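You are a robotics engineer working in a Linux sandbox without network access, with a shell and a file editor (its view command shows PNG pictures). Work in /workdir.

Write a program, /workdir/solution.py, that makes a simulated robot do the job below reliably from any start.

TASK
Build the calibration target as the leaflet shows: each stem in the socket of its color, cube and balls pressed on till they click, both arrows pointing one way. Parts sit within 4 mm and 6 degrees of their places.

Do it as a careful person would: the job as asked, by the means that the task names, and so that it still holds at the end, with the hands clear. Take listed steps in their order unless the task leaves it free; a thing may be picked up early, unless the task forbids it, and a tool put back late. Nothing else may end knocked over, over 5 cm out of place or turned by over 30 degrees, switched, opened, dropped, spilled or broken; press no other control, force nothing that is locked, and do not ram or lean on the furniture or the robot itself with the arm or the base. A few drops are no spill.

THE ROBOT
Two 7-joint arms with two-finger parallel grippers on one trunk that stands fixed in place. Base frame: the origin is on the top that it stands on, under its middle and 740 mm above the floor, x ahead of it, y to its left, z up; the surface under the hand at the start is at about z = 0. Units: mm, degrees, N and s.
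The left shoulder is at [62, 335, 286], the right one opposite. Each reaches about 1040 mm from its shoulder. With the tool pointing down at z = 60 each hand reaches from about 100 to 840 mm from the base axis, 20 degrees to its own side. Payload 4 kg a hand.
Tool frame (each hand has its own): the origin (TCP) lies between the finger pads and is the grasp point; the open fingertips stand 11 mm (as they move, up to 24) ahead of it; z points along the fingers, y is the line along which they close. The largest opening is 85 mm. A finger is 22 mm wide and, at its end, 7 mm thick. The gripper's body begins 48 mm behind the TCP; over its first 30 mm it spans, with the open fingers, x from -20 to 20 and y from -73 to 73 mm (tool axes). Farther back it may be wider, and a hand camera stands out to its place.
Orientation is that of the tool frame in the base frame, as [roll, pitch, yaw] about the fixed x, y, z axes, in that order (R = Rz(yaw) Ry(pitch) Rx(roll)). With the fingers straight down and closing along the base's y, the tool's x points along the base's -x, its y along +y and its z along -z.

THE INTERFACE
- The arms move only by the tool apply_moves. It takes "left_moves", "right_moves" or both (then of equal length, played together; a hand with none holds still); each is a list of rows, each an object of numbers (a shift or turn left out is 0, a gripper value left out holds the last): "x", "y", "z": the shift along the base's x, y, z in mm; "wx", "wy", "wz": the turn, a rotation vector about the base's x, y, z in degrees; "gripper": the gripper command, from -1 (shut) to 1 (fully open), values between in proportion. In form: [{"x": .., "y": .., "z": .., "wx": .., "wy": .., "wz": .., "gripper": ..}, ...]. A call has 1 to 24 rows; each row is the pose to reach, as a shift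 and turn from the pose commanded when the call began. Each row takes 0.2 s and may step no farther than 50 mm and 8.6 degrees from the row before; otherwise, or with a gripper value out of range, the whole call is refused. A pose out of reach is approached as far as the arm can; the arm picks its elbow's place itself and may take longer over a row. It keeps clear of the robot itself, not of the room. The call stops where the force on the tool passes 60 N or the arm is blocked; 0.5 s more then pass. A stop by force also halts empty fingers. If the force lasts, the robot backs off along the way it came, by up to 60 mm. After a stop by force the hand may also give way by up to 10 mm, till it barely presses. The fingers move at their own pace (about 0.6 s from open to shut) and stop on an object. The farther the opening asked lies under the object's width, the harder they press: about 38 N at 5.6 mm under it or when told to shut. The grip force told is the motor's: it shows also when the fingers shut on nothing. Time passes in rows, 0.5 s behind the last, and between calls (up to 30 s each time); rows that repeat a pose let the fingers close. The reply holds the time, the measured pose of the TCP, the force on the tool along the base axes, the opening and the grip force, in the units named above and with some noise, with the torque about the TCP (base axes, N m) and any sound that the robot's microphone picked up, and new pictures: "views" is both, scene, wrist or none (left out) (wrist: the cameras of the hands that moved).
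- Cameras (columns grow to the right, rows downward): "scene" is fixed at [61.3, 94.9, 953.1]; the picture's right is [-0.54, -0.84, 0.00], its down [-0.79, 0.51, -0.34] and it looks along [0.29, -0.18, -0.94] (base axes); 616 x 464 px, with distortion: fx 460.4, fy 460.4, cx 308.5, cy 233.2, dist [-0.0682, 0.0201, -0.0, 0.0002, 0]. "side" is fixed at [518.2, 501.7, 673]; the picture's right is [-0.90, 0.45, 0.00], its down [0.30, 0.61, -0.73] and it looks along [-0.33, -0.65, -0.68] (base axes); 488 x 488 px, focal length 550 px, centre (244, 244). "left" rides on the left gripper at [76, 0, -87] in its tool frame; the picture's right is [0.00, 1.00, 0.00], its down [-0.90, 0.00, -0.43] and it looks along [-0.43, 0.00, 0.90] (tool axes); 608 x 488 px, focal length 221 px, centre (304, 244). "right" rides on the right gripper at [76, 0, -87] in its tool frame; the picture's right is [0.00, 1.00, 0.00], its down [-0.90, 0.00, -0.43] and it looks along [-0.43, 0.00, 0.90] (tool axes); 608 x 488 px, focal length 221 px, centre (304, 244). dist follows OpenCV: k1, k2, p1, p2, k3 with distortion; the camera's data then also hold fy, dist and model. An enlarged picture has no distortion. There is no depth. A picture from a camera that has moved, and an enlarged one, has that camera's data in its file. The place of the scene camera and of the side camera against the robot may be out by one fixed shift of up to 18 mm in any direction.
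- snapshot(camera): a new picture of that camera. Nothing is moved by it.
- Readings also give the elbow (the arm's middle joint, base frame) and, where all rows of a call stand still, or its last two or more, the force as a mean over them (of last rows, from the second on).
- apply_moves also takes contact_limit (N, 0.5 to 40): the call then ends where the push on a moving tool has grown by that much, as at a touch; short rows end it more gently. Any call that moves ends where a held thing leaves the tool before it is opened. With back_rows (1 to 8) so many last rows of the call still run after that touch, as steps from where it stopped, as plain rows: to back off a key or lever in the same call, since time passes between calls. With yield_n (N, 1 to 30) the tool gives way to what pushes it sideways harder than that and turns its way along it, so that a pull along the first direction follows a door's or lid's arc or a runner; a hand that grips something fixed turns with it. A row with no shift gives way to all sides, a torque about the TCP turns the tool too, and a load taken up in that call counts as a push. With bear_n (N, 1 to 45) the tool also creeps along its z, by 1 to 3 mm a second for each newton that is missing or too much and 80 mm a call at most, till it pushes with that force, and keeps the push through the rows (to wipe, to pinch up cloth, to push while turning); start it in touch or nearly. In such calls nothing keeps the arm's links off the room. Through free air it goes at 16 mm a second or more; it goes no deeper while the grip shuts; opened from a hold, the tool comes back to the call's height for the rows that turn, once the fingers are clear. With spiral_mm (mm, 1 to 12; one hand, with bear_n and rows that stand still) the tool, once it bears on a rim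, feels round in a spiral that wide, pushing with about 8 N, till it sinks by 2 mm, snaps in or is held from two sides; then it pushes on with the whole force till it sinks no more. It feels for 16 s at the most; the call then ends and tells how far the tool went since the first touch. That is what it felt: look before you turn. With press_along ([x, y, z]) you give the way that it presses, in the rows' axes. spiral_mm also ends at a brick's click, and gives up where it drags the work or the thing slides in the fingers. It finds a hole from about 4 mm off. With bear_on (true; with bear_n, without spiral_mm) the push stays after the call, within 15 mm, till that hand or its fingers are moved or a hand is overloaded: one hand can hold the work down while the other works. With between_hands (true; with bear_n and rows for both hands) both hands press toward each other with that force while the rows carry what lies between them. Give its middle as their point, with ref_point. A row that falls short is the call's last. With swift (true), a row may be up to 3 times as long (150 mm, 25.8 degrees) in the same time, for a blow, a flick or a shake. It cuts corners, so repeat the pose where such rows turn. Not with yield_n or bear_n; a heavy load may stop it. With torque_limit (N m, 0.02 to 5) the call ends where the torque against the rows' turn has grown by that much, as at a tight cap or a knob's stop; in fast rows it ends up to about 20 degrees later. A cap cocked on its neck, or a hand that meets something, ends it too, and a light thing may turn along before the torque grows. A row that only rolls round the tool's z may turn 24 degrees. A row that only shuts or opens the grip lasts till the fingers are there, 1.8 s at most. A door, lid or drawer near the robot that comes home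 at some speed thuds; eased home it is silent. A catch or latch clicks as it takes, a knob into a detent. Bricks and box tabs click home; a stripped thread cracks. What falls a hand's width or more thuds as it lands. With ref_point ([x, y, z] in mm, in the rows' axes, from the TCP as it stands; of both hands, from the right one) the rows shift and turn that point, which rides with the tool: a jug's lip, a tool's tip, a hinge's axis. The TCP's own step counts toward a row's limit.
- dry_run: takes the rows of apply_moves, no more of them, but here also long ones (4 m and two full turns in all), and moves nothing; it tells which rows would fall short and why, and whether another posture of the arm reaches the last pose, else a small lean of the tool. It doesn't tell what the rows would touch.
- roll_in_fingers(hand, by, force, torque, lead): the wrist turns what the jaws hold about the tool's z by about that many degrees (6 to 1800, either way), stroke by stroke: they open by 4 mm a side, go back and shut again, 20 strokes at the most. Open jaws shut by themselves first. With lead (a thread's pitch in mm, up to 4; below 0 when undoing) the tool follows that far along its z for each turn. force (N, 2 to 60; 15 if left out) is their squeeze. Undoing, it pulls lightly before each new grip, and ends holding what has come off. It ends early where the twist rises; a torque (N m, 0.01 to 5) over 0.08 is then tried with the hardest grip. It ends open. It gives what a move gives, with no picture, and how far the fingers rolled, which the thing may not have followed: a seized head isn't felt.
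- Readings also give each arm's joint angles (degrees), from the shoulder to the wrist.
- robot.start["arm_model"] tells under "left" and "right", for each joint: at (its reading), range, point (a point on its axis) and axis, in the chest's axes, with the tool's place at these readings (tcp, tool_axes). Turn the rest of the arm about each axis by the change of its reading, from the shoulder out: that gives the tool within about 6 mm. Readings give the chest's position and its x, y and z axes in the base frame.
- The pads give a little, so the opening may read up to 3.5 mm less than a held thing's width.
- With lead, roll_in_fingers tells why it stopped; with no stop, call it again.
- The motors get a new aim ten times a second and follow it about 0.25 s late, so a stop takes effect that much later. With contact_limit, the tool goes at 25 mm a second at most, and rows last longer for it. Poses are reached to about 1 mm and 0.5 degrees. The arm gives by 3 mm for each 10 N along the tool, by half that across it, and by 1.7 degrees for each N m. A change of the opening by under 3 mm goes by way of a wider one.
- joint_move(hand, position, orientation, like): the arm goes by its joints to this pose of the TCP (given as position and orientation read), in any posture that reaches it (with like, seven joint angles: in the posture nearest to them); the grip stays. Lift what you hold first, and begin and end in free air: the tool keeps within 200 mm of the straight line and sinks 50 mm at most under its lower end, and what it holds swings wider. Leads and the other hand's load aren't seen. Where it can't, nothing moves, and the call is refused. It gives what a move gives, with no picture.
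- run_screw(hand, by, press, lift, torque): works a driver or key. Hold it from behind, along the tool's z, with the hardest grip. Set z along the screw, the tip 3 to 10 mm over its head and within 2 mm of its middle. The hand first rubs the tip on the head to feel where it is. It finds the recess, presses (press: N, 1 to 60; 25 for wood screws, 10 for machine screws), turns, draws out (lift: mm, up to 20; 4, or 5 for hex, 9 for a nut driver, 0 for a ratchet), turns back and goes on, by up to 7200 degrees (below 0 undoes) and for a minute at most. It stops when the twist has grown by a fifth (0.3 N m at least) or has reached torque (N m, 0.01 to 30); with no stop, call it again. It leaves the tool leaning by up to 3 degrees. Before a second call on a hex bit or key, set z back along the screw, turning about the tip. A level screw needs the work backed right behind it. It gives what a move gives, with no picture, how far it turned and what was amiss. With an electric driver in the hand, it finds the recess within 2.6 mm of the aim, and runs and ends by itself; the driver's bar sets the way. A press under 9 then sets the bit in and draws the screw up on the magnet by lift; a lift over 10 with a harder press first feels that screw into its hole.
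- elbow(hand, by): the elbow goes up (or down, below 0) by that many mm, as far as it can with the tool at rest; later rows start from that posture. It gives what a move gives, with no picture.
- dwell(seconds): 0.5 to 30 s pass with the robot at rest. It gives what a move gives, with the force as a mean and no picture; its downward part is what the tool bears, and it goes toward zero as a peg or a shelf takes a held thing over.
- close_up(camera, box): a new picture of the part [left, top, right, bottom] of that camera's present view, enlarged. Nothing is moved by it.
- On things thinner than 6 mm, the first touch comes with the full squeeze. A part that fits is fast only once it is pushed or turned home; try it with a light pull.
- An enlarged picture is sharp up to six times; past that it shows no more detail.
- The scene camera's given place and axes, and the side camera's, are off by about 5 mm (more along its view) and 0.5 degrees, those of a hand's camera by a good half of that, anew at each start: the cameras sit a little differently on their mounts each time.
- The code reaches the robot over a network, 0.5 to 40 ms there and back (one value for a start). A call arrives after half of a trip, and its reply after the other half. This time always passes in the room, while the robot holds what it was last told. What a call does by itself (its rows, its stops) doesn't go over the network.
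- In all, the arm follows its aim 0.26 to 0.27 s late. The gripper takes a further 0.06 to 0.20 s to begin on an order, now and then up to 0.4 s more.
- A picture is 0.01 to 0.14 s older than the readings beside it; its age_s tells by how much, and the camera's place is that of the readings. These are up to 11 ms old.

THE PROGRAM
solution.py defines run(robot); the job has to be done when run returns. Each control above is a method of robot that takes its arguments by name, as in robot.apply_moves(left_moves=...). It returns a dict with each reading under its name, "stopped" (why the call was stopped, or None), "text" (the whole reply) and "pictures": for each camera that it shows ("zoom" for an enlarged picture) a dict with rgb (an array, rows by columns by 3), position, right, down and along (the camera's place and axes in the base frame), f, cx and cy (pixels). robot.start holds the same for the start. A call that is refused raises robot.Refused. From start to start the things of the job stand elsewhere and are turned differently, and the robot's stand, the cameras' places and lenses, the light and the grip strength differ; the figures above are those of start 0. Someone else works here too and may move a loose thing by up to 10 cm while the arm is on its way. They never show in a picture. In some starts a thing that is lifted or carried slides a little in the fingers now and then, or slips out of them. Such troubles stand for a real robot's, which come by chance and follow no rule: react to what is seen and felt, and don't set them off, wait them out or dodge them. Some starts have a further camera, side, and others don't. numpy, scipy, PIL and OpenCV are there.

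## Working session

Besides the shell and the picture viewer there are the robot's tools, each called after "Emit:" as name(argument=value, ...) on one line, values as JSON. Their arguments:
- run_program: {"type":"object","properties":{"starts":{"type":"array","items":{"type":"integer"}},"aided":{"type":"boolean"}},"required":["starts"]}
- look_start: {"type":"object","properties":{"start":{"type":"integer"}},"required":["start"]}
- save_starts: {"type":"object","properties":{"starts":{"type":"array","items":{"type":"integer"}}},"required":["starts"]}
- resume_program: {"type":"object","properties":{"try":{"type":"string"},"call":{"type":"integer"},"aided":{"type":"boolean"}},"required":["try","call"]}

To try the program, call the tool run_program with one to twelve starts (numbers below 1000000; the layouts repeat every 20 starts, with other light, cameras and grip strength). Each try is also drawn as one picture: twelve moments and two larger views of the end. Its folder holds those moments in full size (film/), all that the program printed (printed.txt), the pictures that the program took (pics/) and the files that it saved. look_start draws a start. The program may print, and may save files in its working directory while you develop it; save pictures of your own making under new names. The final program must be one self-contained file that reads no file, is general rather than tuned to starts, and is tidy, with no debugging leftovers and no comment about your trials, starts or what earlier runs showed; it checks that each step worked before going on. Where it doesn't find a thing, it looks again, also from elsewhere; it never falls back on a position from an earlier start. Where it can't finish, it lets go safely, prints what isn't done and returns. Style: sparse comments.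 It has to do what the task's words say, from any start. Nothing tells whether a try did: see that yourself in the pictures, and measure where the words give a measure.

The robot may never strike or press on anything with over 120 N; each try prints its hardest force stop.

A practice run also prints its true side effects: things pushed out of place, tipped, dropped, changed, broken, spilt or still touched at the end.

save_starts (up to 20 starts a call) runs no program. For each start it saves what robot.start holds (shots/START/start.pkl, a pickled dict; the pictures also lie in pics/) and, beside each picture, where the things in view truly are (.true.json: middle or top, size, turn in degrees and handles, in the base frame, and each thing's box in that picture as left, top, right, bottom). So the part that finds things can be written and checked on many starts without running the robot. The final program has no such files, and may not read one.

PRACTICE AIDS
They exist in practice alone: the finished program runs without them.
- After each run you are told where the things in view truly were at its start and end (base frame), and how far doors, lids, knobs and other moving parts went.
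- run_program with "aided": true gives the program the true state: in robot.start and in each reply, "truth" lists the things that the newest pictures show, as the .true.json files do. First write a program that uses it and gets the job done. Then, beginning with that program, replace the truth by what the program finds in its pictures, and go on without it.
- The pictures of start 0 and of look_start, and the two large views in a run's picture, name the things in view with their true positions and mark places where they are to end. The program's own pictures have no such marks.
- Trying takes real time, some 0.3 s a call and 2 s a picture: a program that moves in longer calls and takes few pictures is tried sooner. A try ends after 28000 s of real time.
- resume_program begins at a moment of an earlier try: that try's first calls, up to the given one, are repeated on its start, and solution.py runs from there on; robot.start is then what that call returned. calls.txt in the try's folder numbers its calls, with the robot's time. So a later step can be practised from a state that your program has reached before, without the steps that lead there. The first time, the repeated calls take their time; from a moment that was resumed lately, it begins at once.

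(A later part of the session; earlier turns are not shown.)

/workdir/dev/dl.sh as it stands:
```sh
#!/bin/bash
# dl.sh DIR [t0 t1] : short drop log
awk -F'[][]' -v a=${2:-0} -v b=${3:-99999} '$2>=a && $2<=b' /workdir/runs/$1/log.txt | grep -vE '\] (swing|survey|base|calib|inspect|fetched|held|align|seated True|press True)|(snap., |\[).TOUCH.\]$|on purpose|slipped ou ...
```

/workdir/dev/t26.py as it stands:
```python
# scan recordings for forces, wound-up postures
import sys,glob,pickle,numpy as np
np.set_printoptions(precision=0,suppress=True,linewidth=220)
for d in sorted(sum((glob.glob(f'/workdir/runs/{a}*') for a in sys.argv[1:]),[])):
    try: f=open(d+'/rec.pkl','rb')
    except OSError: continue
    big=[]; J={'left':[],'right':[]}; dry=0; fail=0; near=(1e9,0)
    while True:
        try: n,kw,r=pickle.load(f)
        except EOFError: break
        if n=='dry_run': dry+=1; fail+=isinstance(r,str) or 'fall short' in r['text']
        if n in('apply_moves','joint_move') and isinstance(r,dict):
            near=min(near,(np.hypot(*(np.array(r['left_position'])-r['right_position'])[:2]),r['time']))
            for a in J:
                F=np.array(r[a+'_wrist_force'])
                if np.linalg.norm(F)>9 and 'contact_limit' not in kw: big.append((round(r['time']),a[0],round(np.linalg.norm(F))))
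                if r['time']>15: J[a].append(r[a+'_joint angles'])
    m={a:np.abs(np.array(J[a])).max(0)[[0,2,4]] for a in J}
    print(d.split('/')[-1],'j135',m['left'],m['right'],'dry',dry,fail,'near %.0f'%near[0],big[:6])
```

```bash
cd /workdir/dev; W=200 ./dl.sh 029_start24 | head -150
```

```text
 [59] plan cube left (197 -272 32 y7 l0) goal (223 -64 34 y-172 l0)
 [65] plan cube left (193 -275 32 y9 l0) goal (223 -64 34 y-172 l0)
[92] cube: in place
 [92] plan blue stem left (235 155 112 y-105 l0) goal (264 -9 16 y-22 l0)
 [97] plan blue stem left (231 153 112 y-105 l0) goal (264 -9 16 y-7 l0)
[124] blue stem: in place
 [130] plan green stem right (185 242 92 y90 l0) goal (281 -103 16 y-7 l0)
 [136] plan green stem right (181 240 92 y90 l0) goal (281 -103 16 y-7 l0)
 [148] DROP green stem (181 240 113 y89 l0) 12.3
[164] green stem: in place
 [164] plan yellow stem right (260 112 72 y90 l0) goal (198 -129 16 y-6 l0)
 [170] plan yellow stem right (255 109 72 y90 l0) goal (198 -129 16 y-6 l0)
[195] yellow stem: in place
 [195] plan red stem right (210 197 52 y90 l0) goal (176 -15 16 y8 l0)
 [201] plan red stem right (205 196 52 y90 l0) goal (176 -15 16 y8 l0)
[225] red stem: in place
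 [231] plan ball-red left (275 -202 27 y-90 l0) goal (175 -15 72 y-6 l0)
 [237] plan ball-red left (273 -201 27 y-90 l0) goal (175 -15 72 y-6 l0)
 [249] DROP ball-red (264 -182 151 y-90 l0) 0.1
 [266] assign ball-red [ 12 -125. ] TRUE ([14, -127, 16], 0) ([82, 7, 16], 0) ([328, -281, 16], 0) ([415, -250, 16], 180)
 [272] plan ball-red left (12 -125 27 y-90 l0) goal (175 -15 72 y-6 l0)
 [278] plan ball-red left (14 -127 27 y-90 l0) goal (175 -15 72 y-6 l0)
 [311] plan ball-yellow right (327 -282 27 y75 l0) goal (197 -129 92 y7 l0)
 [315] plan ball-yellow right (328 -281 27 y75 l0) goal (197 -129 92 y-7 l0)
 [327] right (330 -281 55 y74 l0) F [-0 -0 5] w 0 ['stopped in row 6 (right hand): the force on the tool passed its limit at 60 N (the readings are from after the']
 [327] DROP ball-yellow (330 -281 55 y74 l0) 0.1
 [346] assign ball-yellow [ 325. -282] TRUE ([82, 7, 16], 0) ([326, -282, 16], 0) ([415, -250, 16], 180)
 [346] plan ball-yellow right (325 -282 27 y-45 l0) goal (197 -129 92 y37 l0)
 [352] plan ball-yellow right (325 -281 27 y-45 l0) goal (197 -129 92 y37 l0)
 [376] plan ball-green right (80 5 28 y15 l22) goal (281 -102 112 y-66 l0)
 [381] plan ball-green right (84 7 28 y15 l22) goal (281 -102 112 y68 l0)
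 [402] DROP ball-green (281 -99 152 y83 l22) 23.3
 [435] seated False 0.06 [ 0. 0 -0 -0 0. -0. ]
[435] ball-green: it is not seen home on its seat
[458] ball-green: it is not where it was expected
 [479] assign ball-green [ 412 -247] TRUE ([282, -101, 48], 0) ([415, -250, 16], 180)
 [479] plan ball-green right (413 -249 28 y-75 l12) goal (281 -103 112 y158 l0)
[488] ball-green: it is not seen standing where it was expected
[505] ball-green: it is not where it was expected
 [527] assign ball-green [250. 77] TRUE ([282, -101, 48], 0) ([415, -250, 16], 180)
 [527] plan ball-green right (250 77 27 y75 l0) goal (281 -103 112 y-96 l0)
[535] ball-green: it is not seen standing where it was expected
[555] ball-green: it is not where it was expected
 [580] assign ball-green [ 412 -250. ] TRUE ([282, -101, 48], 0) ([415, -250, 16], 180)
 [580] plan ball-green right (412 -250 27 y-75 l0) goal (281 -103 112 y68 l0)
[587] ball-green: it is not seen standing where it was expected
[605] ball-green: it is not where it was expected
 [623] assign ball-green [157 -75. ] ? TRUE ([282, -101, 48], 0) ([415, -250, 16], 180)
[645] ball-green: it is not where it was expected
 [666] assign ball-green [247 12] ? TRUE ([282, -101, 48], 0) ([415, -250, 16], 180)
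[682] ball-green: it is not where it was expected
 [706] assign ball-green [10. 52] ? TRUE ([282, -101, 48], 0) ([415, -250, 16], 180)
[723] ball-green: it is not where it was expected
 [749] assign ball-green [-22 -45. ] ? TRUE ([282, -101, 48], 0) ([415, -250, 16], 180)
[773] ball-green: it is not where it was expected
 [799] assign ball-green [250. 77] TRUE ([282, -101, 48], 0) ([415, -250, 16], 180)
 [799] plan ball-green right (250 77 27 y75 l0) goal (281 -103 112 y-96 l0)
[807] ball-green: it is not seen standing where it was expected
[826] ball-green: it is not where it was expected
 [847] assign ball-green [147 250. ] TRUE ([282, -101, 48], 0) ([415, -250, 16], 180)
 [847] plan ball-green right (147 250 27 y0 l0) goal (281 -103 112 y-6 l0)
[855] ball-green: it is not seen standing where it was expected
[865] ball-green: it is not where it was expected
 [885] assign ball-green [160. -72] ? TRUE ([282, -101, 48], 0) ([415, -250, 16], 180)
[907] ball-green: it is not where it was expected
 [928] assign ball-green [ 172 -115. ] ? TRUE ([282, -101, 48], 0) ([415, -250, 16], 180)
[950] ball-green: it is not where it was expected
 [974] assign ball-green [230. 7] ? TRUE ([282, -101, 48], 0) ([415, -250, 16], 180)
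[992] ball-green: it is not where it was expected
 [1017] assign ball-green [-22 -45. ] ? TRUE ([282, -101, 48], 0) ([415, -250, 16], 180)
[1042] ball-green: it is not where it was expected
 [1074] assign ball-green [290. 102] TRUE ([282, -101, 48], 0) ([415, -250, 16], 180)
 [1074] plan ball-green right (290 102 27 y180 l0) goal (281 -103 112 y158 l0)
[1086] ball-green: it is not seen standing where it was expected
[1109] ball-green: it is not where it was expected
 [1129] assign ball-green [365. 197] ? TRUE ([282, -101, 48], 0) ([415, -250, 16], 180)
[1152] ball-green: it is not where it was expected
 [1174] assign ball-green [-250. 12] ? TRUE ([282, -101, 48], 0) ([415, -250, 16], 180)
[1195] ball-green: it is not where it was expected
 [1225] assign ball-green [ 145. -235.] TRUE ([282, -101, 48], 0) ([415, -250, 16], 180)
 [1231] plan ball-green left (145 -235 27 y0 l0) goal (281 -103 112 y-126 l0)
[1237] ball-green: it is not seen standing where it was expected
[1246] ball-green: it is not where it was expected
 [1270] assign ball-green [10. 52] ? TRUE ([282, -101, 48], 0) ([415, -250, 16], 180)
[1287] ball-green: it is not where it was expected
 [1312] assign ball-green [187 272] TRUE ([282, -101, 48], 0) ([415, -250, 16], 180)
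 [1312] plan ball-green right (187 272 27 y90 l0) goal (281 -103 112 y-21 l0)
[1318] ball-green: it is not seen standing where it was expected
[1337] ball-green: it is not where it was expected
 [1348] right (214 280 301 y18 l9) F [-0 -0 -0] w 43 ['right hand out of reach, approached as far as the arm can: row 5 (row 5: joint 6 at its end (1 is at the shoul']
 [1356] plan ball-blue right (412 -245 28 y-90 l12) goal (263 -8 132 y113 l0)
[1364] ball-blue: it is not seen standing where it was expected
[1381] ball-blue: it is not where it was expected
 [1403] assign ball-blue [ 212 -162] TRUE ([282, -101, 48], 0) ([415, -250, 16], 180)
 [1410] plan ball-blue left (211 -165 28 y75 l22) goal (263 -8 132 y-156 l0)
[1418] ball-blue: it is not seen standing where it was expected
[1442] ball-blue: it is not where it was expected
 [1468] assign ball-blue [302 -82] ? TRUE ([282, -101, 48], 0) ([415, -250, 16], 180)
[1490] ball-blue: it is not where it was expected
 [1511] assign ball-blue [160. -72] ? TRUE ([282, -101, 48], 0) ([415, -250, 16], 180)
[1532] ball-blue: it is not where it was expected
 [1553] assign ball-blue [ 145. -235.] TRUE ([282, -101, 48], 0) ([415, -250, 16], 180)
 [1559] plan ball-blue left (145 -235 27 y0 l0) goal (263 -8 132 y-96 l0)
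[1565] ball-blue: it is not seen standing where it was expected
[1574] ball-blue: it is not where it was expected
 [1600] assign ball-blue [245. 80.] ? TRUE ([282, -101, 48], 0) ([415, -250, 16], 180)
[1616] ball-blue: it is not where it was expected
 [1641] assign ball-blue [247 12] ? TRUE ([282, -101, 48], 0) ([415, -250, 16], 180)
[1660] ball-blue: it is not where it was expected
 [1684] assign ball-blue [247 77] TRUE ([282, -101, 48], 0) ([415, -250, 16], 180)
 [1684] plan ball-blue right (247 77 27 y75 l0) goal (263 -8 132 y-21 l0)
[1692] ball-blue: it is not seen standing where it was expected
[1712] ball-blue: it is not where it was expected
 [1737] assign ball-blue [155. 250.] ? TRUE ([282, -101, 48], 0) ([415, -250, 16], 180)
[1749] ball-blue: it is not where it was expected
 [1770] assign ball-blue [157 -75. ] ? TRUE ([282, -101, 48], 0) ([415, -250, 16], 180)
[1792] ball-blue: it is not where it was expected
 [1813] assign ball-blue [ 172 -117] ? TRUE ([282, -101, 48], 0) ([415, -250, 16], 180)
[1833] ball-blue: it is not where it was expected
 [1858] assign ball-blue [10. 52] ? TRUE ([282, -101, 48], 0) ([415, -250, 16], 180)
[1874] ball-blue: it is not where it was expected
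 [1898] assign ball-blue [-20. -45.] ? TRUE ([282, -101, 48], 0) ([415, -250, 16], 180)
[1922] ball-blue: it is not where it was expected
 [1953] assign ball-blue [290. 102] TRUE ([282, -101, 48], 0) ([415, -250, 16], 180)
 [1953] plan ball-blue right (290 102 27 y180 l0) goal (263 -8 132 y-126 l0)
[1964] ball-blue: it is not seen standing where it was expected
[1987] ball-blue: it is not where it was expected
 [2006] assign ball-blue [365. 195.] ? TRUE ([282, -101, 48], 0) ([415, -250, 16], 180)
[2029] ball-blue: it is not where it was expected
 [2051] assign ball-blue [-250. 12] ? TRUE ([282, -101, 48], 0) ([415, -250, 16], 180)
[2072] ball-blue: it is not where it was expected
 [2103] assign ball-blue [ 172 -117] ? TRUE ([282, -101, 48], 0) ([415, -250, 16], 180)
[2124] ball-blue: it is not where it was expected
 [2150] assign ball-blue [10. 52] ? TRUE ([282, -101, 48], 0) ([415, -250, 16], 180)
[2167] ball-blue: it is not where it was expected
 [2193] assign ball-blue [247 12] ? TRUE ([282, -101, 48], 0) ([415, -250, 16], 180)
[2211] ball-blue: it is not where it was expected
 [2235] assign ball-blue [357 130. ] ? TRUE ([282, -101, 48], 0) ([415, -250, 16], 180)
[2253] ball-blue: it is not where it was expected
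 [2274] assign ball-blue [367 85. ] ? TRUE ([282, -101, 48], 0) ([415, -250, 16], 180)
[2295] ball-blue: it is not where it was expected
 [2317] assign ball-blue [157 -75. ] ? TRUE ([282, -101, 48], 0) ([415, -250, 16], 180)
[2339] ball-blue: it is not where it was expected
 [2363] assign ball-blue [187 272] TRUE ([282, -101, 48], 0) ([415, -250, 16], 180)
 [2363] plan ball-blue right (187 272 27 y90 l0) goal (263 -8 132 y-36 l0)
[2370] ball-blue: it is not seen standing where it was expected
[2390] ball-blue: it is not where it was expected
 [2397] right (215 280 303 y18 l9) F [-0 -0 0. ] w 43 ['right hand out of reach, approached as far as the arm can: row 5 (row 5: joint 6 at its end (1 is at the shoul']
 [2419] assign ball-blue [362 170. ] ? TRUE ([282, -101, 48], 0) ([415, -250, 16], 180)
[2438] ball-blue: it is not where it was expected
```

```bash
cd /workdir/dev; W=200 ./dl.sh 029_start22 | tail -30; cat ../runs/029_start22/printed.txt | tail -20
```

```text
 [210] assign blue stem [302 -77] ? TRUE ([300, -84, 6], 90)
 [236] examine (328 -28 5 y-115 l89) axis -117 sup [0.79, 0.88, 0.89] TRUE (([ 0., -0., 0.]), 90)
 [249] plan blue stem right (295 -92 25 y62 l0) goal (128 240 5 y0 l90)
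 [296] examine (128 234 5 y-156 l90) axis 0 sup [0, 0.84, 0.94] TRUE (([-0, 0, 0]), 90)
 [302] plan blue stem left (233 234 26 y0 l45) goal (248 20 16 y-105 l0)
[336] blue stem: in place
 [336] plan green stem left (482 277 92 y-75 l0) goal (163 66 16 y-31 l0)
 [342] plan green stem left (483 280 92 y-75 l0) goal (163 66 16 y-1 l0)
 [360] DROP green stem (164 64 131 y-76 l0) 12.2
 [369] press False [-0 -0 19 -0 0 0]
 [375] press False [ 0 -1. 15 -0 -0 0]
 [382] press False [-0 0. 14 0. 0. 0]
 [387] press False [ 0 -1 14 0 0 0]
 [394] press False [-1 -1. 16 -0 0 -0. ]
 [399] press False [ 2 -0 15 -0 -0 0. ]
[412] green stem: it does not go in
 [414] plan green stem left (482 280 92 y-75 l0) goal (164 66 16 y-0 l0)
[416] green stem: it is not seen standing where it was expected
 [429] examine (498 277 33 y124 l106) axis -55 sup [0.74, 0.64, 0.86] TRUE (([-0, 0, -0]), 107)
 [429] plan green stem left (544 210 30 y-55 l45) goal (164 66 16 y-135 l0)
[453] green stem: the base is not where it was
 [470] assign green stem [526 236] ? TRUE ([166, 67, 153], 0) ([166, 68, 276], 0) ([420, 393, 349], 62) ([347, 31, 339], 62) ([345, 33, 341], 62) ([421, 393, 349], 62)
[490] green stem: in place
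 [496] plan yellow stem right (400 152 72 y45 l0) goal (196 148 16 y28 l0)
 [500] plan yellow stem right (400 155 72 y45 l0) goal (196 148 16 y-1 l0)
 [513] DROP yellow stem (203 147 131 y43 l0) 0.0
 [528] examine (140 207 6 y-170 l89) axis -154 sup [0.84, 0.87, 0.28] TRUE (([-0, -0, -0]), 90)
 [528] plan yellow stem right (82 179 26 y-153 l45) goal (196 148 16 y133 l0)
[548] yellow stem: the base is not where it was
[577] real seconds 588
    if not isinstance(part, Ball) or part.stem.done: self.fit_part(part)
                                                     ~~~~~~~~~~~~~^^^^^^
  File "solution.py", line 1697, in fit_part
    self.survey(part)
    ~~~~~~~~~~~^^^^^^
  File "solution.py", line 1775, in _survey
    _ALL.clear(); return _sv(j, *a)
                         ~~~^^^^^^^
  File "solution.py", line 1763, in g
    r = f(*a, **k); after(r, *a, **k); return r
  File "solution.py", line 1219, in survey
    self.assign(overviews, wanted)
    ~~~~~~~~~~~^^^^^^^^^^^^^^^^^^^
  File "solution.py", line 1763, in g
    r = f(*a, **k); after(r, *a, **k); return r
                    ~~~~~^^^^^^^^^^^^
  File "solution.py", line 1777, in <lambda>
    _wrap(Job, 'assign', lambda r, j, o, p: p and _log('assign', p.name, p.pose is not None and p.middle(p.pose)[:2], '?' * p.doubtful, 'TRUE', *[(t['centre'], t['tilt']) for t in _ALL.values() if t['name'] == ('marker ball' if isinstance(p, Ball) else 'code cube' if isinstance(p, Cube) else p.name) and (t['centre'][2] < 80 or not isinstance(p, Ball))]))
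                                                                                                                      ~~~~^~~~~~~~~~~~
TypeError: can't multiply sequence by non-int of type 'numpy.bool'
```

```bash
cd /workdir/dev; awk -F'[][]' '$2>=370 && $2<=510' ../runs/029_start24/log.txt | cut -c1-230; ls ../runs/029_start24/ | head; ls ../runs/029_start24/pics | wc -l; sed -n 1,30p t20.py
```

```text
  [374] right (198.9 -129.8 119.5 y-7.2 l0.4) F [0.3 0.3 2.1] w 24.1 ['heard: snap', 'TOUCH']
  [374] press True [ 0.  -0.7  0.4  0.   0.2  0. ]
  [376] seated True 0.98 [-0.2  0.   0.6 -0.   0.  -0. ]
[376] ball on the yellow stem: in place
  [376] plan ball on the green stem right (80.8 5.9 28.8 y15.0 l22.0) height 168 1 goal (281.7 -102.9 112.0 y-66.8 l0.0)
  [381] inspect (81.2 6.5 0.0 y-0.0 l0.0) sup [0.92, 0.93, 0.96, 0.96, 0.96, 0.33] TRUE (array([0.8, 0.5, 0.5]), 0)
  [381] plan ball on the green stem right (84.5 7.4 28.8 y15.0 l22.0) height 94 1 goal (281.7 -102.9 112.0 y68.2 l0.0)
  [392] held moved [ 0.   0.1 -0. ] [-0.  0.  0.] sup [0.8, 0.8, 0.79, 0.8, 0.77] TRUE (array([ 0.2, -0.4, -0.2]), 0)
  [392] fetched [-0.2 -0.6  0.  -0.  -0.   0. ] sup [0.79, 0.8, 0.77] w 23.5 TRUE (array([-0. ,  1.1, 25.5]), 0)
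  [397] base (223.3 -64.7 -0.0 y-171.8 l0.0) True sup [0.67]
  [398] held moved [ 0.   0.1 -0. ] [-0.   0.1  0. ] sup [0.86, 0.63, 0.62, 0.61, 0.62] TRUE (array([ 0.5, -0. , -0.9]), 0)
  [398] align (281.9 -100.0 140.7 y83.2 l22.1) change [-0.  -0.6 -0.  -0.1  0.   0. ] sup [0.64]
  [402] DROP ball on the green stem (281.4 -99.0 152.8 y83.3 l22.2) 23.3
[402] ball on the green stem: (dropped on purpose)
  [404] right (282.1 -98.4 185.8 y83.2 l22.1) F [ 0.7  1.1 -0.3] w 23.3 ['heard: thud']
  [404] base (223.5 -64.8 -0.0 y-171.8 l0.0) True sup [0.73]
  [405] held moved [ 3.4 -0.7  9.7] [ 0.1 -9.  -0.1] sup [0.32, 0.5, 0.48, 0.47, 0.51] TRUE (array([ 6.3, -0.3,  6.1]), 14)
  [405] align (282.2 -102.8 151.3 y83.2 l13.1) change [ 0.3 -3.3 10.6  8.9 -1.2  0. ] sup [0.0]
  [419] press True [  0.2   0.4 -42.1  -0.2  -0.2  -0.1]
  [424] base (223.2 -65.1 -0.0 y-171.8 l0.0) True sup [0.68]
  [429] base (223.4 -65.3 -0.0 y-171.8 l0.0) True sup [0.79]
  [435] base (223.4 -65.1 -0.0 y-171.7 l0.0) True sup [0.69]
  [435] seated False 0.06 [ 0.   0.2 -0.4 -0.1  0.  -0. ]
[435] ball on the green stem: it is not seen home on its seat
[458] ball on the green stem: it is not where it was expected
  [479] assign ball on the green stem [ 412.5 -247.5]  TRUE ([282.0, -101.0, 48.0], 0) ([415.0, -250.0, 16.0], 180)
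  [479] survey base (223.4 -65.1 -0.0 y-171.7 l0.0) bal(412.5 -247.5 0 y0 l0) bal(250 77.5 0 y0 l0)
  [479] plan ball on the green stem right (413.0 -249.3 28.2 y-75.0 l12.0) height 310 1 goal (281.5 -103.1 112.0 y158.3 l0.0)
[488] ball on the green stem: it is not seen standing where it was expected
[505] ball on the green stem: it is not where it was expected
calls.txt
film
film.png
log.txt
pics
printed.txt
rec.pkl
solution.py
986
from viz import *
import json,sys
d=sys.argv[1]; ims=[]
for n in sys.argv[2:]:
    j=json.load(open(f'/workdir/runs/{d}/pics/{n}.json')); im=np.array(Image.open(f'/workdir/runs/{d}/pics/{n}.png').convert('RGB')); ims.append(im)
sheet(ims,3)
```

```bash
cd /workdir/dev; W=200 ./dl.sh 029_start21 | head -90; echo ======; W=200 ./dl.sh 029_start31 | head -120
```

```text
 [56] plan cube left (322 -195 32 y-30 l0) goal (325 16 34 y-89 l0)
 [61] plan cube left (324 -192 32 y-124 l0) goal (325 16 34 y-89 l0)
 [65] plan cube left (324 -193 32 y-124 l0) goal (325 16 34 y-89 l0)
 [76] DROP cube (324 -193 55 y-124 l0) 40.5
 [87] press False [-0 0 11 -0 -0 0]
[98] cube: in place
 [104] plan blue stem right (205 212 112 y90 l0) goal (274 63 16 y0 l0)
 [109] plan blue stem right (211 210 112 y90 l0) goal (274 63 16 y0 l0)
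[132] blue stem: in place
 [132] plan green stem right (240 305 92 y120 l0) goal (371 68 16 y-29 l0)
 [137] plan green stem right (247 303 92 y120 l0) goal (371 68 16 y0 l0)
 [150] DROP green stem (358 86 217 y120 l0) 0.1
 [168] assign green stem [385. 5.] TRUE ([365, 29, 20], 90)
 [168] plan green stem right (385 5 92 y75 l0) goal (371 68 16 y-14 l0)
[177] green stem: it is not seen standing where it was expected
 [200] examine (330 67 21 y136 l90) axis -48 sup [0.51, 0.82, 0] TRUE (([-0, -0, -1]), 90)
 [200] plan green stem left (385 6 42 y-47 l12) goal (350 158 5 y90 l90)
[222] green stem: the left arm was stopped: stopped in row 9 (left hand): the force on the tool changed by as much as was asked; the commanded pose now lies on the row's line, as far along as the tool
[243] green stem: it is not where it was expected
 [266] assign green stem [402 -25. ] ? TRUE ([365, 29, 20], 90)
 [286] examine (330 68 20 y131 l90) axis -48 sup [0.75, 0.83, 0.42] TRUE (([-0, -0, -0]), 90)
 [302] plan green stem left (380 13 42 y-48 l33) goal (350 158 5 y90 l90)
 [359] examine (350 158 6 y-88 l90) axis 90 sup [0.85, 0, 0.78] TRUE (([ 0. , -0, -0]), 90)
 [359] plan green stem left (349 243 27 y90 l45) goal (371 68 16 y-89 l0)
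[393] green stem: in place
 [405] plan yellow stem right (187 165 72 y105 l0) goal (386 -16 16 y-14 l0)
 [410] plan yellow stem right (193 162 72 y105 l0) goal (386 -16 16 y0 l0)
[426] yellow stem: the right arm was stopped: stopped in row 8 (right hand): the held thing left the tool; the commanded pose is now the measured one
[446] yellow stem: it is not where it was expected
 [464] assign yellow stem [365. 127] TRUE ([373, 151, 6], 90)
 [464] plan yellow stem right (365 127 72 y75 l0) goal (386 -16 16 y0 l0)
[471] yellow stem: it is not seen standing where it was expected
 [496] examine (348 116 6 y-115 l90) axis 53 sup [0.92, 0.78, 0.64] TRUE (([ 0. , 0, -0]), 90)
 [496] plan yellow stem left (360 134 26 y53 l0) goal (350 238 5 y90 l90)
 [556] examine (345 239 6 y-89 l90) axis 91 sup [0.86, 0.73, 0.76] TRUE (([ 0, -0, -0]), 90)
 [556] plan yellow stem left (344 304 27 y90 l45) goal (386 -16 16 y-14 l0)
 [567] left (344 306 51 y90 l45) F [ 0 -0 -1. ] w 0 ['stopped in row 1 (left hand): the held thing left the tool; the commanded pose is now the measured one']
[567] yellow stem: the left arm was stopped: stopped in row 1 (left hand): the held thing left the tool; the commanded pose is now the measured one
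 [597] assign yellow stem [340. 265.] TRUE ([344, 292, 6], 90)
 [605] plan yellow stem left (340 265 72 y-75 l0) goal (386 -16 16 y-44 l0)
[609] yellow stem: it is not seen standing where it was expected
 [627] examine (344 249 6 y-88 l90) axis 91 sup [0.86, 0.73, 0.73] TRUE (([ 0, 0, -0]), 90)
 [627] plan yellow stem left (343 314 27 y90 l45) goal (386 -16 16 y-14 l0)
[654] yellow stem: the base is not where it was
 [671] assign yellow stem [343 291] ? TRUE ([668, 129, 330], 3) ([668, 129, 335], 3) ([420, 381, 349], 43) ([479, 171, 339], 42)
 [687] press False [-0 0 15 -0 -0 0]
 [694] press False [ 0. -0. 15 -0 0. 0]
[704] yellow stem: in place
 [711] plan red stem right (227 257 52 y15 l0) goal (269 -24 16 y-14 l0)
 [718] plan red stem right (229 256 52 y45 l0) goal (269 -24 16 y-29 l0)
 [722] plan red stem right (229 255 52 y45 l0) goal (269 -24 16 y0 l0)
 [743] press False [ 0 0 14 -0 -0 -0]
[752] red stem: in place
 [758] plan ball-red left (138 -244 28 y-105 l22) goal (269 -24 72 y15 l0)
 [769] plan ball-red left (145 -241 27 y0 l0) goal (269 -24 72 y-104 l0)
 [776] plan ball-red left (144 -242 27 y0 l0) goal (269 -24 72 y0 l0)
 [799] plan ball-yellow left (185 60 27 y-30 l0) goal (385 -17 92 y30 l0)
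 [806] plan ball-yellow left (193 59 27 y-30 l0) goal (385 -17 92 y0 l0)
 [823] DROP ball-yellow (386 -15 181 y-29 l0) 0.1
[847] ball-yellow: it is not where it was expected
 [866] assign ball-yellow [ 397 -112] TRUE ([360, 45, 25], 80) ([111, -88, 16], 0) ([401, -110, 16], 0)
 [866] plan ball-yellow right (397 -112 27 y0 l0) goal (386 -16 92 y-14 l0)
 [872] plan ball-yellow right (401 -110 27 y0 l0) goal (386 -16 92 y-14 l0)
 [893] press False [ 0 -1. 7 0 -0. -0]
 [914] plan ball-green left (105 -90 27 y-90 l0) goal (371 68 112 y0 l0)
 [920] plan ball-green left (110 -87 27 y-90 l0) goal (371 68 112 y0 l0)
 [935] left (126 -77 188 y-89 l0) F [-1 0 -0] w 0 ['stopped in row 3 (left hand): the held thing left the tool; the commanded pose is now the measured one']
[935] ball-green: the left arm was stopped: stopped in row 3 (left hand): the held thing left the tool; the commanded pose is now the measured one
 [953] assign ball-green [327 -45. ] ? TRUE ([360, 45, 25], 80) ([136, -590, 16], 0)
[977] ball-green: it is not where it was expected
 [1003] assign ball-green [402 15. ] ? TRUE ([360, 45, 25], 80) ([136, -590, 16], 0)
[1026] ball-green: it is not where it was expected
 [1045] assign ball-green [365. 47] ? TRUE ([360, 45, 25], 80) ([136, -590, 16], 0)
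 [1066] examine (345 50 22 y-18 l79) axis -21 sup [0.47, 0.88, 0.69] TRUE (([ 0, 0, -0]), 80)
 [1066] plan ball-green left (357 41 38 y60 l0) goal (362 192 8 y-135 l78)
 [1103] left (361 40 61 y60 l0) F [-0 1 1] w 0 ['stopped in row 5 (left hand): the held thing left the tool; the commanded pose is now the measured one']
 [1103] DROP ball-green (361 40 61 y60 l0) 0.0
 [1128] assign ball-green [362 50. ] ? TRUE ([359, 49, 25], 85) ([136, -590, 16], 0)
 [1150] examine (346 56 23 y-30 l81) axis -29 sup [0.48, 0.91, 0.67] TRUE (([-0, 0, -0]), 85)
 [1150] plan ball-green left (358 47 40 y-105 l12) goal (182 47 8 y135 l78)
[1187] ball-green: the left arm was stopped: stopped in row 23 (left hand): the force on the tool changed by as much as was asked; the commanded pose now lies on the row's line, as far along as the to
 [1205] examine (346 56 23 y-30 l81) axis -30 sup [0.49, 0.91, 0.61] TRUE (([-0, -0, -0]), 85)
 [1205] plan ball-green left (357 45 38 y60 l0) goal (182 47 8 y135 l78)
 [1279] examine (183 48 8 y140 l79) axis 135 sup [0.79, 0.91, 0.93] TRUE (([-0. , -0, -0. ]), 80)
 [1279] plan ball-green right (168 64 27 y135 l22) goal (170 -60 0 y135 l0)
 [1306] plan ball-green right (170 -60 27 y120 l0) goal (371 68 112 y135 l0)
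 [1310] plan ball-green right (170 -60 27 y120 l0) goal (371 68 112 y0 l0)
 [1335] plan ball-blue right (160 150 27 y15 l0) goal (275 64 132 y105 l0)
[1342] ball-blue: it is not seen standing where it was expected
[1360] ball-blue: it is not where it was expected
======
 [61] plan cube left (80 -117 32 y-127 l0) goal (348 57 34 y-179 l0)
 [66] plan cube left (83 -117 32 y-36 l0) goal (348 57 34 y-179 l0)
 [70] plan cube left (83 -118 32 y-36 l0) goal (348 57 34 y-179 l0)
 [86] DROP cube (344 55 105 y-88 l0) 0.0
[105] cube: it is not where it was expected
 [128] assign cube [347 -77] TRUE ([348, -77, 20], 90)
 [128] plan cube right (347 -77 32 y-7 l0) goal (348 57 34 y-179 l0)
[137] cube: it is not seen standing where it was expected
 [157] examine (345 -96 19 y-138 l89) axis 82 sup [0.98, 0.98, 0.99] TRUE (([-0, 0. , 0. ]), 90)
 [165] plan cube left (349 -68 28 y-97 l45) goal (350 -180 0 y-165 l0)
[174] cube: the left arm was stopped: stopped in row 7 (left hand): the force on the tool changed by as much as was asked; the commanded pose now lies on the row's line, as far along as the tool got
[201] cube: it is not where it was expected
 [229] assign cube [400. -55.] TRUE ([396, -54, 20], 90)
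 [239] plan cube left (400 -55 32 y-97 l0) goal (348 57 34 y-179 l0)
[244] cube: it is not seen standing where it was expected
 [273] examine (392 -73 20 y-144 l89) axis 80 sup [0.98, 0.98, 0.99] TRUE (([ 0, -0, -0]), 90)
 [289] plan cube left (395 -53 32 y-99 l0) goal (244 -45 20 y16 l90)
 [307] left (325 -55 115 y-36 l0) F [-0 0 0] w 0 ['stopped in row 10 (left hand): the held thing left the tool; the commanded pose is now the measured one']
[307] cube: the left arm was stopped: stopped in row 10 (left hand): the held thing left the tool; the commanded pose is now the measured one
 [325] assign cube [380. -85.] TRUE ([379, -84, 20], 90)
 [325] plan cube right (380 -85 32 y-67 l0) goal (348 57 34 y-179 l0)
[336] cube: it is not seen standing where it was expected
 [356] examine (387 -101 20 y-156 l90) axis 113 sup [0.98, 0.99, 1] TRUE (([-0. , -0, -0. ]), 90)
 [367] plan cube left (375 -75 28 y-66 l45) goal (410 -180 0 y105 l0)
 [405] plan cube right (410 -180 32 y15 l0) goal (348 57 34 y-179 l0)
 [411] plan cube right (411 -179 32 y15 l0) goal (348 57 34 y-179 l0)
[440] cube: in place
 [459] assign blue stem [305. 292] TRUE ([305, 296, 68], 0)
 [468] plan blue stem left (305 292 112 y-75 l0) goal (395 107 16 y-59 l0)
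 [472] plan blue stem left (304 296 112 y-75 l0) goal (395 107 16 y-59 l0)
 [487] DROP blue stem (321 259 238 y-85 l0) 0.0
 [503] assign blue stem [405. 167] TRUE ([387, 216, 6], 90)
 [503] plan blue stem right (405 167 112 y30 l0) goal (395 107 16 y-29 l0)
[514] blue stem: it is not seen standing where it was expected
 [538] examine (366 274 6 y-64 l89) axis -71 sup [0.86, 0.76, 0.57] TRUE (([-0, -0, -0]), 90)
 [549] plan blue stem left (400 178 28 y-70 l12) goal (170 281 5 y-90 l90)
 [566] left (399 177 140 y-70 l11) F [0 0 0] w 0 ['stopped in row 1 (left hand): the held thing left the tool; the commanded pose is now the measured one']
[566] blue stem: the left arm was stopped: stopped in row 1 (left hand): the held thing left the tool; the commanded pose is now the measured one
 [582] assign blue stem [437 110. ] TRUE ([418, 138, 6], 90)
 [582] plan blue stem right (436 110 111 y165 l12) goal (395 107 16 y-74 l0)
[593] blue stem: it is not seen standing where it was expected
 [615] examine (391 194 6 y-65 l89) axis -65 sup [0.87, 0.72, 0.75] TRUE (([ 0, -0, -0]), 90)
 [625] plan blue stem right (400 175 26 y-64 l0) goal (361 -251 5 y135 l90)
 [682] examine (360 -252 5 y90 l89) axis 135 sup [0.81, 0.71, 0.88] TRUE (([0, 0, 0]), 90)
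 [682] plan blue stem right (286 -178 26 y135 l45) goal (395 107 16 y75 l0)
[714] blue stem: in place
 [723] plan green stem left (315 395 92 y-60 l0) goal (401 11 16 y-89 l0)
 [728] plan green stem left (315 395 92 y-60 l0) goal (401 11 16 y-89 l0)
 [740] DROP green stem (315 394 113 y-60 l0) 11.6
[762] green stem: in place
 [762] plan yellow stem left (297 247 72 y-90 l0) goal (314 -3 16 y-29 l0)
 [768] plan yellow stem left (299 246 72 y-90 l0) goal (314 -3 16 y0 l0)
 [782] DROP yellow stem (298 247 159 y-90 l0) 0.0
 [801] assign yellow stem [300. 242] TRUE ([300, 246, 48], 0)
 [808] plan yellow stem left (300 242 72 y-90 l0) goal (314 -3 16 y0 l0)
 [813] plan yellow stem left (299 245 72 y-90 l0) goal (314 -3 16 y0 l0)
[840] yellow stem: in place
 [840] plan red stem left (315 125 52 y-105 l0) goal (307 112 16 y15 l0)
[845] red stem: it is not seen standing where it was expected
[873] red stem: it is not where it was expected
 [896] assign red stem [307 345. ] TRUE ([310, 345, 38], 0)
 [903] plan red stem left (307 345 52 y-75 l0) goal (307 112 16 y-14 l0)
 [906] plan red stem left (309 344 52 y-75 l0) goal (307 112 16 y0 l0)
[937] red stem: in place
 [937] plan ball-red left (290 -97 27 y-75 l0) goal (307 113 72 y0 l0)
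 [942] plan ball-red left (294 -97 27 y-75 l0) goal (307 113 72 y0 l0)
 [956] DROP ball-red (303 6 150 y-74 l0) 0.0
 [976] assign ball-red [ 407 -110. ] TRUE ([79, -5, 11], 80) ([184, -186, 16], 0) ([408, -106, 16], 0) ([256, -327, 16], 0)
 [981] plan ball-red left (407 -110 27 y-120 l0) goal (307 113 72 y30 l0)
 [987] plan ball-red left (408 -106 27 y-120 l0) goal (307 113 72 y15 l0)
 [1018] plan ball-yellow left (182 -182 27 y-105 l0) goal (314 -2 92 y0 l0)
 [1023] plan ball-yellow left (183 -185 27 y-105 l0) goal (314 -2 92 y0 l0)
 [1041] DROP ball-yellow (314 -4 140 y-103 l0) 0.0
[1056] ball-yellow: it is not where it was expected
 [1082] assign ball-yellow [245. -65.] TRUE ([79, -5, 11], 80) ([246, -66, 11], 85) ([256, -327, 16], 0)
 [1082] plan ball-yellow right (245 -65 27 y-15 l0) goal (314 -2 92 y0 l0)
[1088] ball-yellow: it is not seen standing where it was expected
 [1113] examine (230 -65 9 y11 l83) axis -1 sup [0.74, 0.94, 0] TRUE (([ 0, -0, -0]), 85)
 [1113] plan ball-yellow left (251 -65 27 y-0 l22) goal (170 -120 0 y-105 l0)
 [1149] plan ball-yellow left (170 -120 27 y-105 l0) goal (314 -2 92 y-104 l0)
 [1153] plan ball-yellow left (170 -119 27 y-105 l0) goal (314 -2 92 y0 l0)
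 [1178] left (315 -2 353 y-104 l0) F [-0 -0 0] w 48 ['left hand out of reach, approached as far as the arm can: row 5 (row 5: joint 6, 7 at its end (1 is at the sho']
 [1189] plan ball-green left (80 -5 28 y0 l22) goal (400 11 112 y-119 l0)
[1196] ball-green: it is not seen standing where it was expected
 [1216] examine (84 8 8 y-120 l79) axis -115 sup [0, 0.96, 0.78] TRUE (([ 0, 0, -0]), 80)
 [1216] plan ball-green left (85 -5 27 y0 l22) goal (182 -72 8 y135 l78)
 [1266] examine (179 -72 10 y125 l84) axis 135 sup [0.92, 0, 0.74] TRUE (([ 0, -0, -0]), 85)
 [1275] plan ball-green right (161 -55 26 y-44 l45) goal (230 -120 0 y-90 l0)
 [1326] plan ball-green left (230 -120 27 y-90 l0) goal (400 11 112 y-149 l0)
 [1332] plan ball-green left (228 -119 27 y-90 l0) goal (400 11 112 y-59 l0)
 [1365] plan ball-blue right (254 -332 28 y0 l12) goal (395 107 132 y135 l0)
 [1371] plan ball-blue right (257 -327 28 y0 l12) goal (395 107 132 y135 l0)
 [1388] DROP ball-blue (393 109 264 y135 l12) 0.0
[1409] ball-blue: it is not where it was expected
 [1430] assign ball-blue [387 302] TRUE ([391, 302, 11], 80)
 [1435] plan ball-blue left (387 302 27 y-30 l0) goal (395 107 132 y-59 l0)
[1440] ball-blue: it is not seen standing where it was expected
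 [1462] examine (393 287 8 y106 l78) axis 100 sup [0.64, 0.88, 0.96] TRUE (([ 0, -0, -0]), 80)
 [1462] plan ball-blue left (395 305 27 y30 l12) goal (157 107 8 y45 l78)
 [1518] examine (158 106 8 y52 l79) axis 46 sup [0.84, 0, 0.58] TRUE (([-0. , 0, -0]), 80)
 [1518] plan ball-blue right (174 123 27 y46 l33) goal (230 180 0 y75 l0)
 [1551] plan ball-blue right (230 180 27 y75 l0) goal (395 107 132 y75 l0)
 [1557] plan ball-blue right (231 178 27 y75 l0) goal (395 107 132 y0 l0)
[1587] real seconds 1260
```

```bash
cd /workdir/dev; python3 t26.py 029 2>&1 | tail -40; grep -h '\] align' ../runs/02[0-9]_start*/log.txt | sed -E 's/.*sup \[([0-9.]+)\].*/\1/' | sort -n | awk '{a[NR]=$1} END {for(i=1;i<=30;i++) printf "%s ", a[i]; print "... n="NR, "median", a[int(NR/2)]}'; grep -h 'seated True' ../runs/02[0-9]_start*/log.txt | awk '{print $4}' | sort -n | awk '{a[NR]=$1} END {for(i=1;i<=20;i++) printf "%s ", a[i]; print "... n="NR, "median", a[int(NR/2)]}'
```

```text
029_start21 j135 [109. 152.  83.] [108.  92.  57.] dry 433 60 near 187 []
029_start22 j135 [139. 142.  82.] [ 89. 113.  91.] dry 91 1 near 199 []
029_start23 j135 [138. 144.  48.] [139. 141.  47.] dry 136 8 near 220 [(186, 'r', 12), (187, 'r', 20), (191, 'r', 16), (194, 'r', 14), (195, 'r', 21), (199, 'r', 15)]
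029_start24 j135 [109.  89.  64.] [ 76. 104.  63.] dry 486 64 near 225 []
029_start26 j135 [75. 49. 45.] [105.  48.  61.] dry 145 17 near 215 []
029_start28 j135 [133. 137.  41.] [71. 72. 68.] dry 196 79 near 167 []
029_start29 j135 [100.  98.  64.] [74. 53. 18.] dry 146 9 near 221 [(817, 'l', 9), (818, 'l', 11)]
029_start31 j135 [ 89. 116. 125.] [143. 174. 117.] dry 251 3 near 198 []
029_start33 j135 [123.  52.  77.] [67. 73. 38.] dry 142 1 near 238 [(128, 'l', 10), (129, 'l', 16), (134, 'l', 15), (135, 'l', 21), (295, 'l', 13), (296, 'l', 20)]
029_start36 j135 [75. 51. 44.] [63. 43. 36.] dry 76 0 near 232 []
029_start37 j135 [83. 49. 42.] [ 62. 115.  36.] dry 69 0 near 173 []
029_start39 j135 [104.  54. 129.] [107.  74.  71.] dry 159 14 near 222 []
0.0 0.14 0.18 0.18 0.18 0.2 0.21 0.22 0.27 0.27 0.27 0.28 0.29 0.29 0.29 0.29 0.29 0.3 0.3 0.3 0.31 0.31 0.31 0.32 0.32 0.32 0.32 0.32 0.32 0.32 ... n=329 median 0.58
0.69 0.71 0.77 0.78 0.79 0.79 0.79 0.8 0.8 0.81 0.81 0.82 0.82 0.82 0.82 0.83 0.83 0.84 0.84 0.84 ... n=285 median 0.95
```

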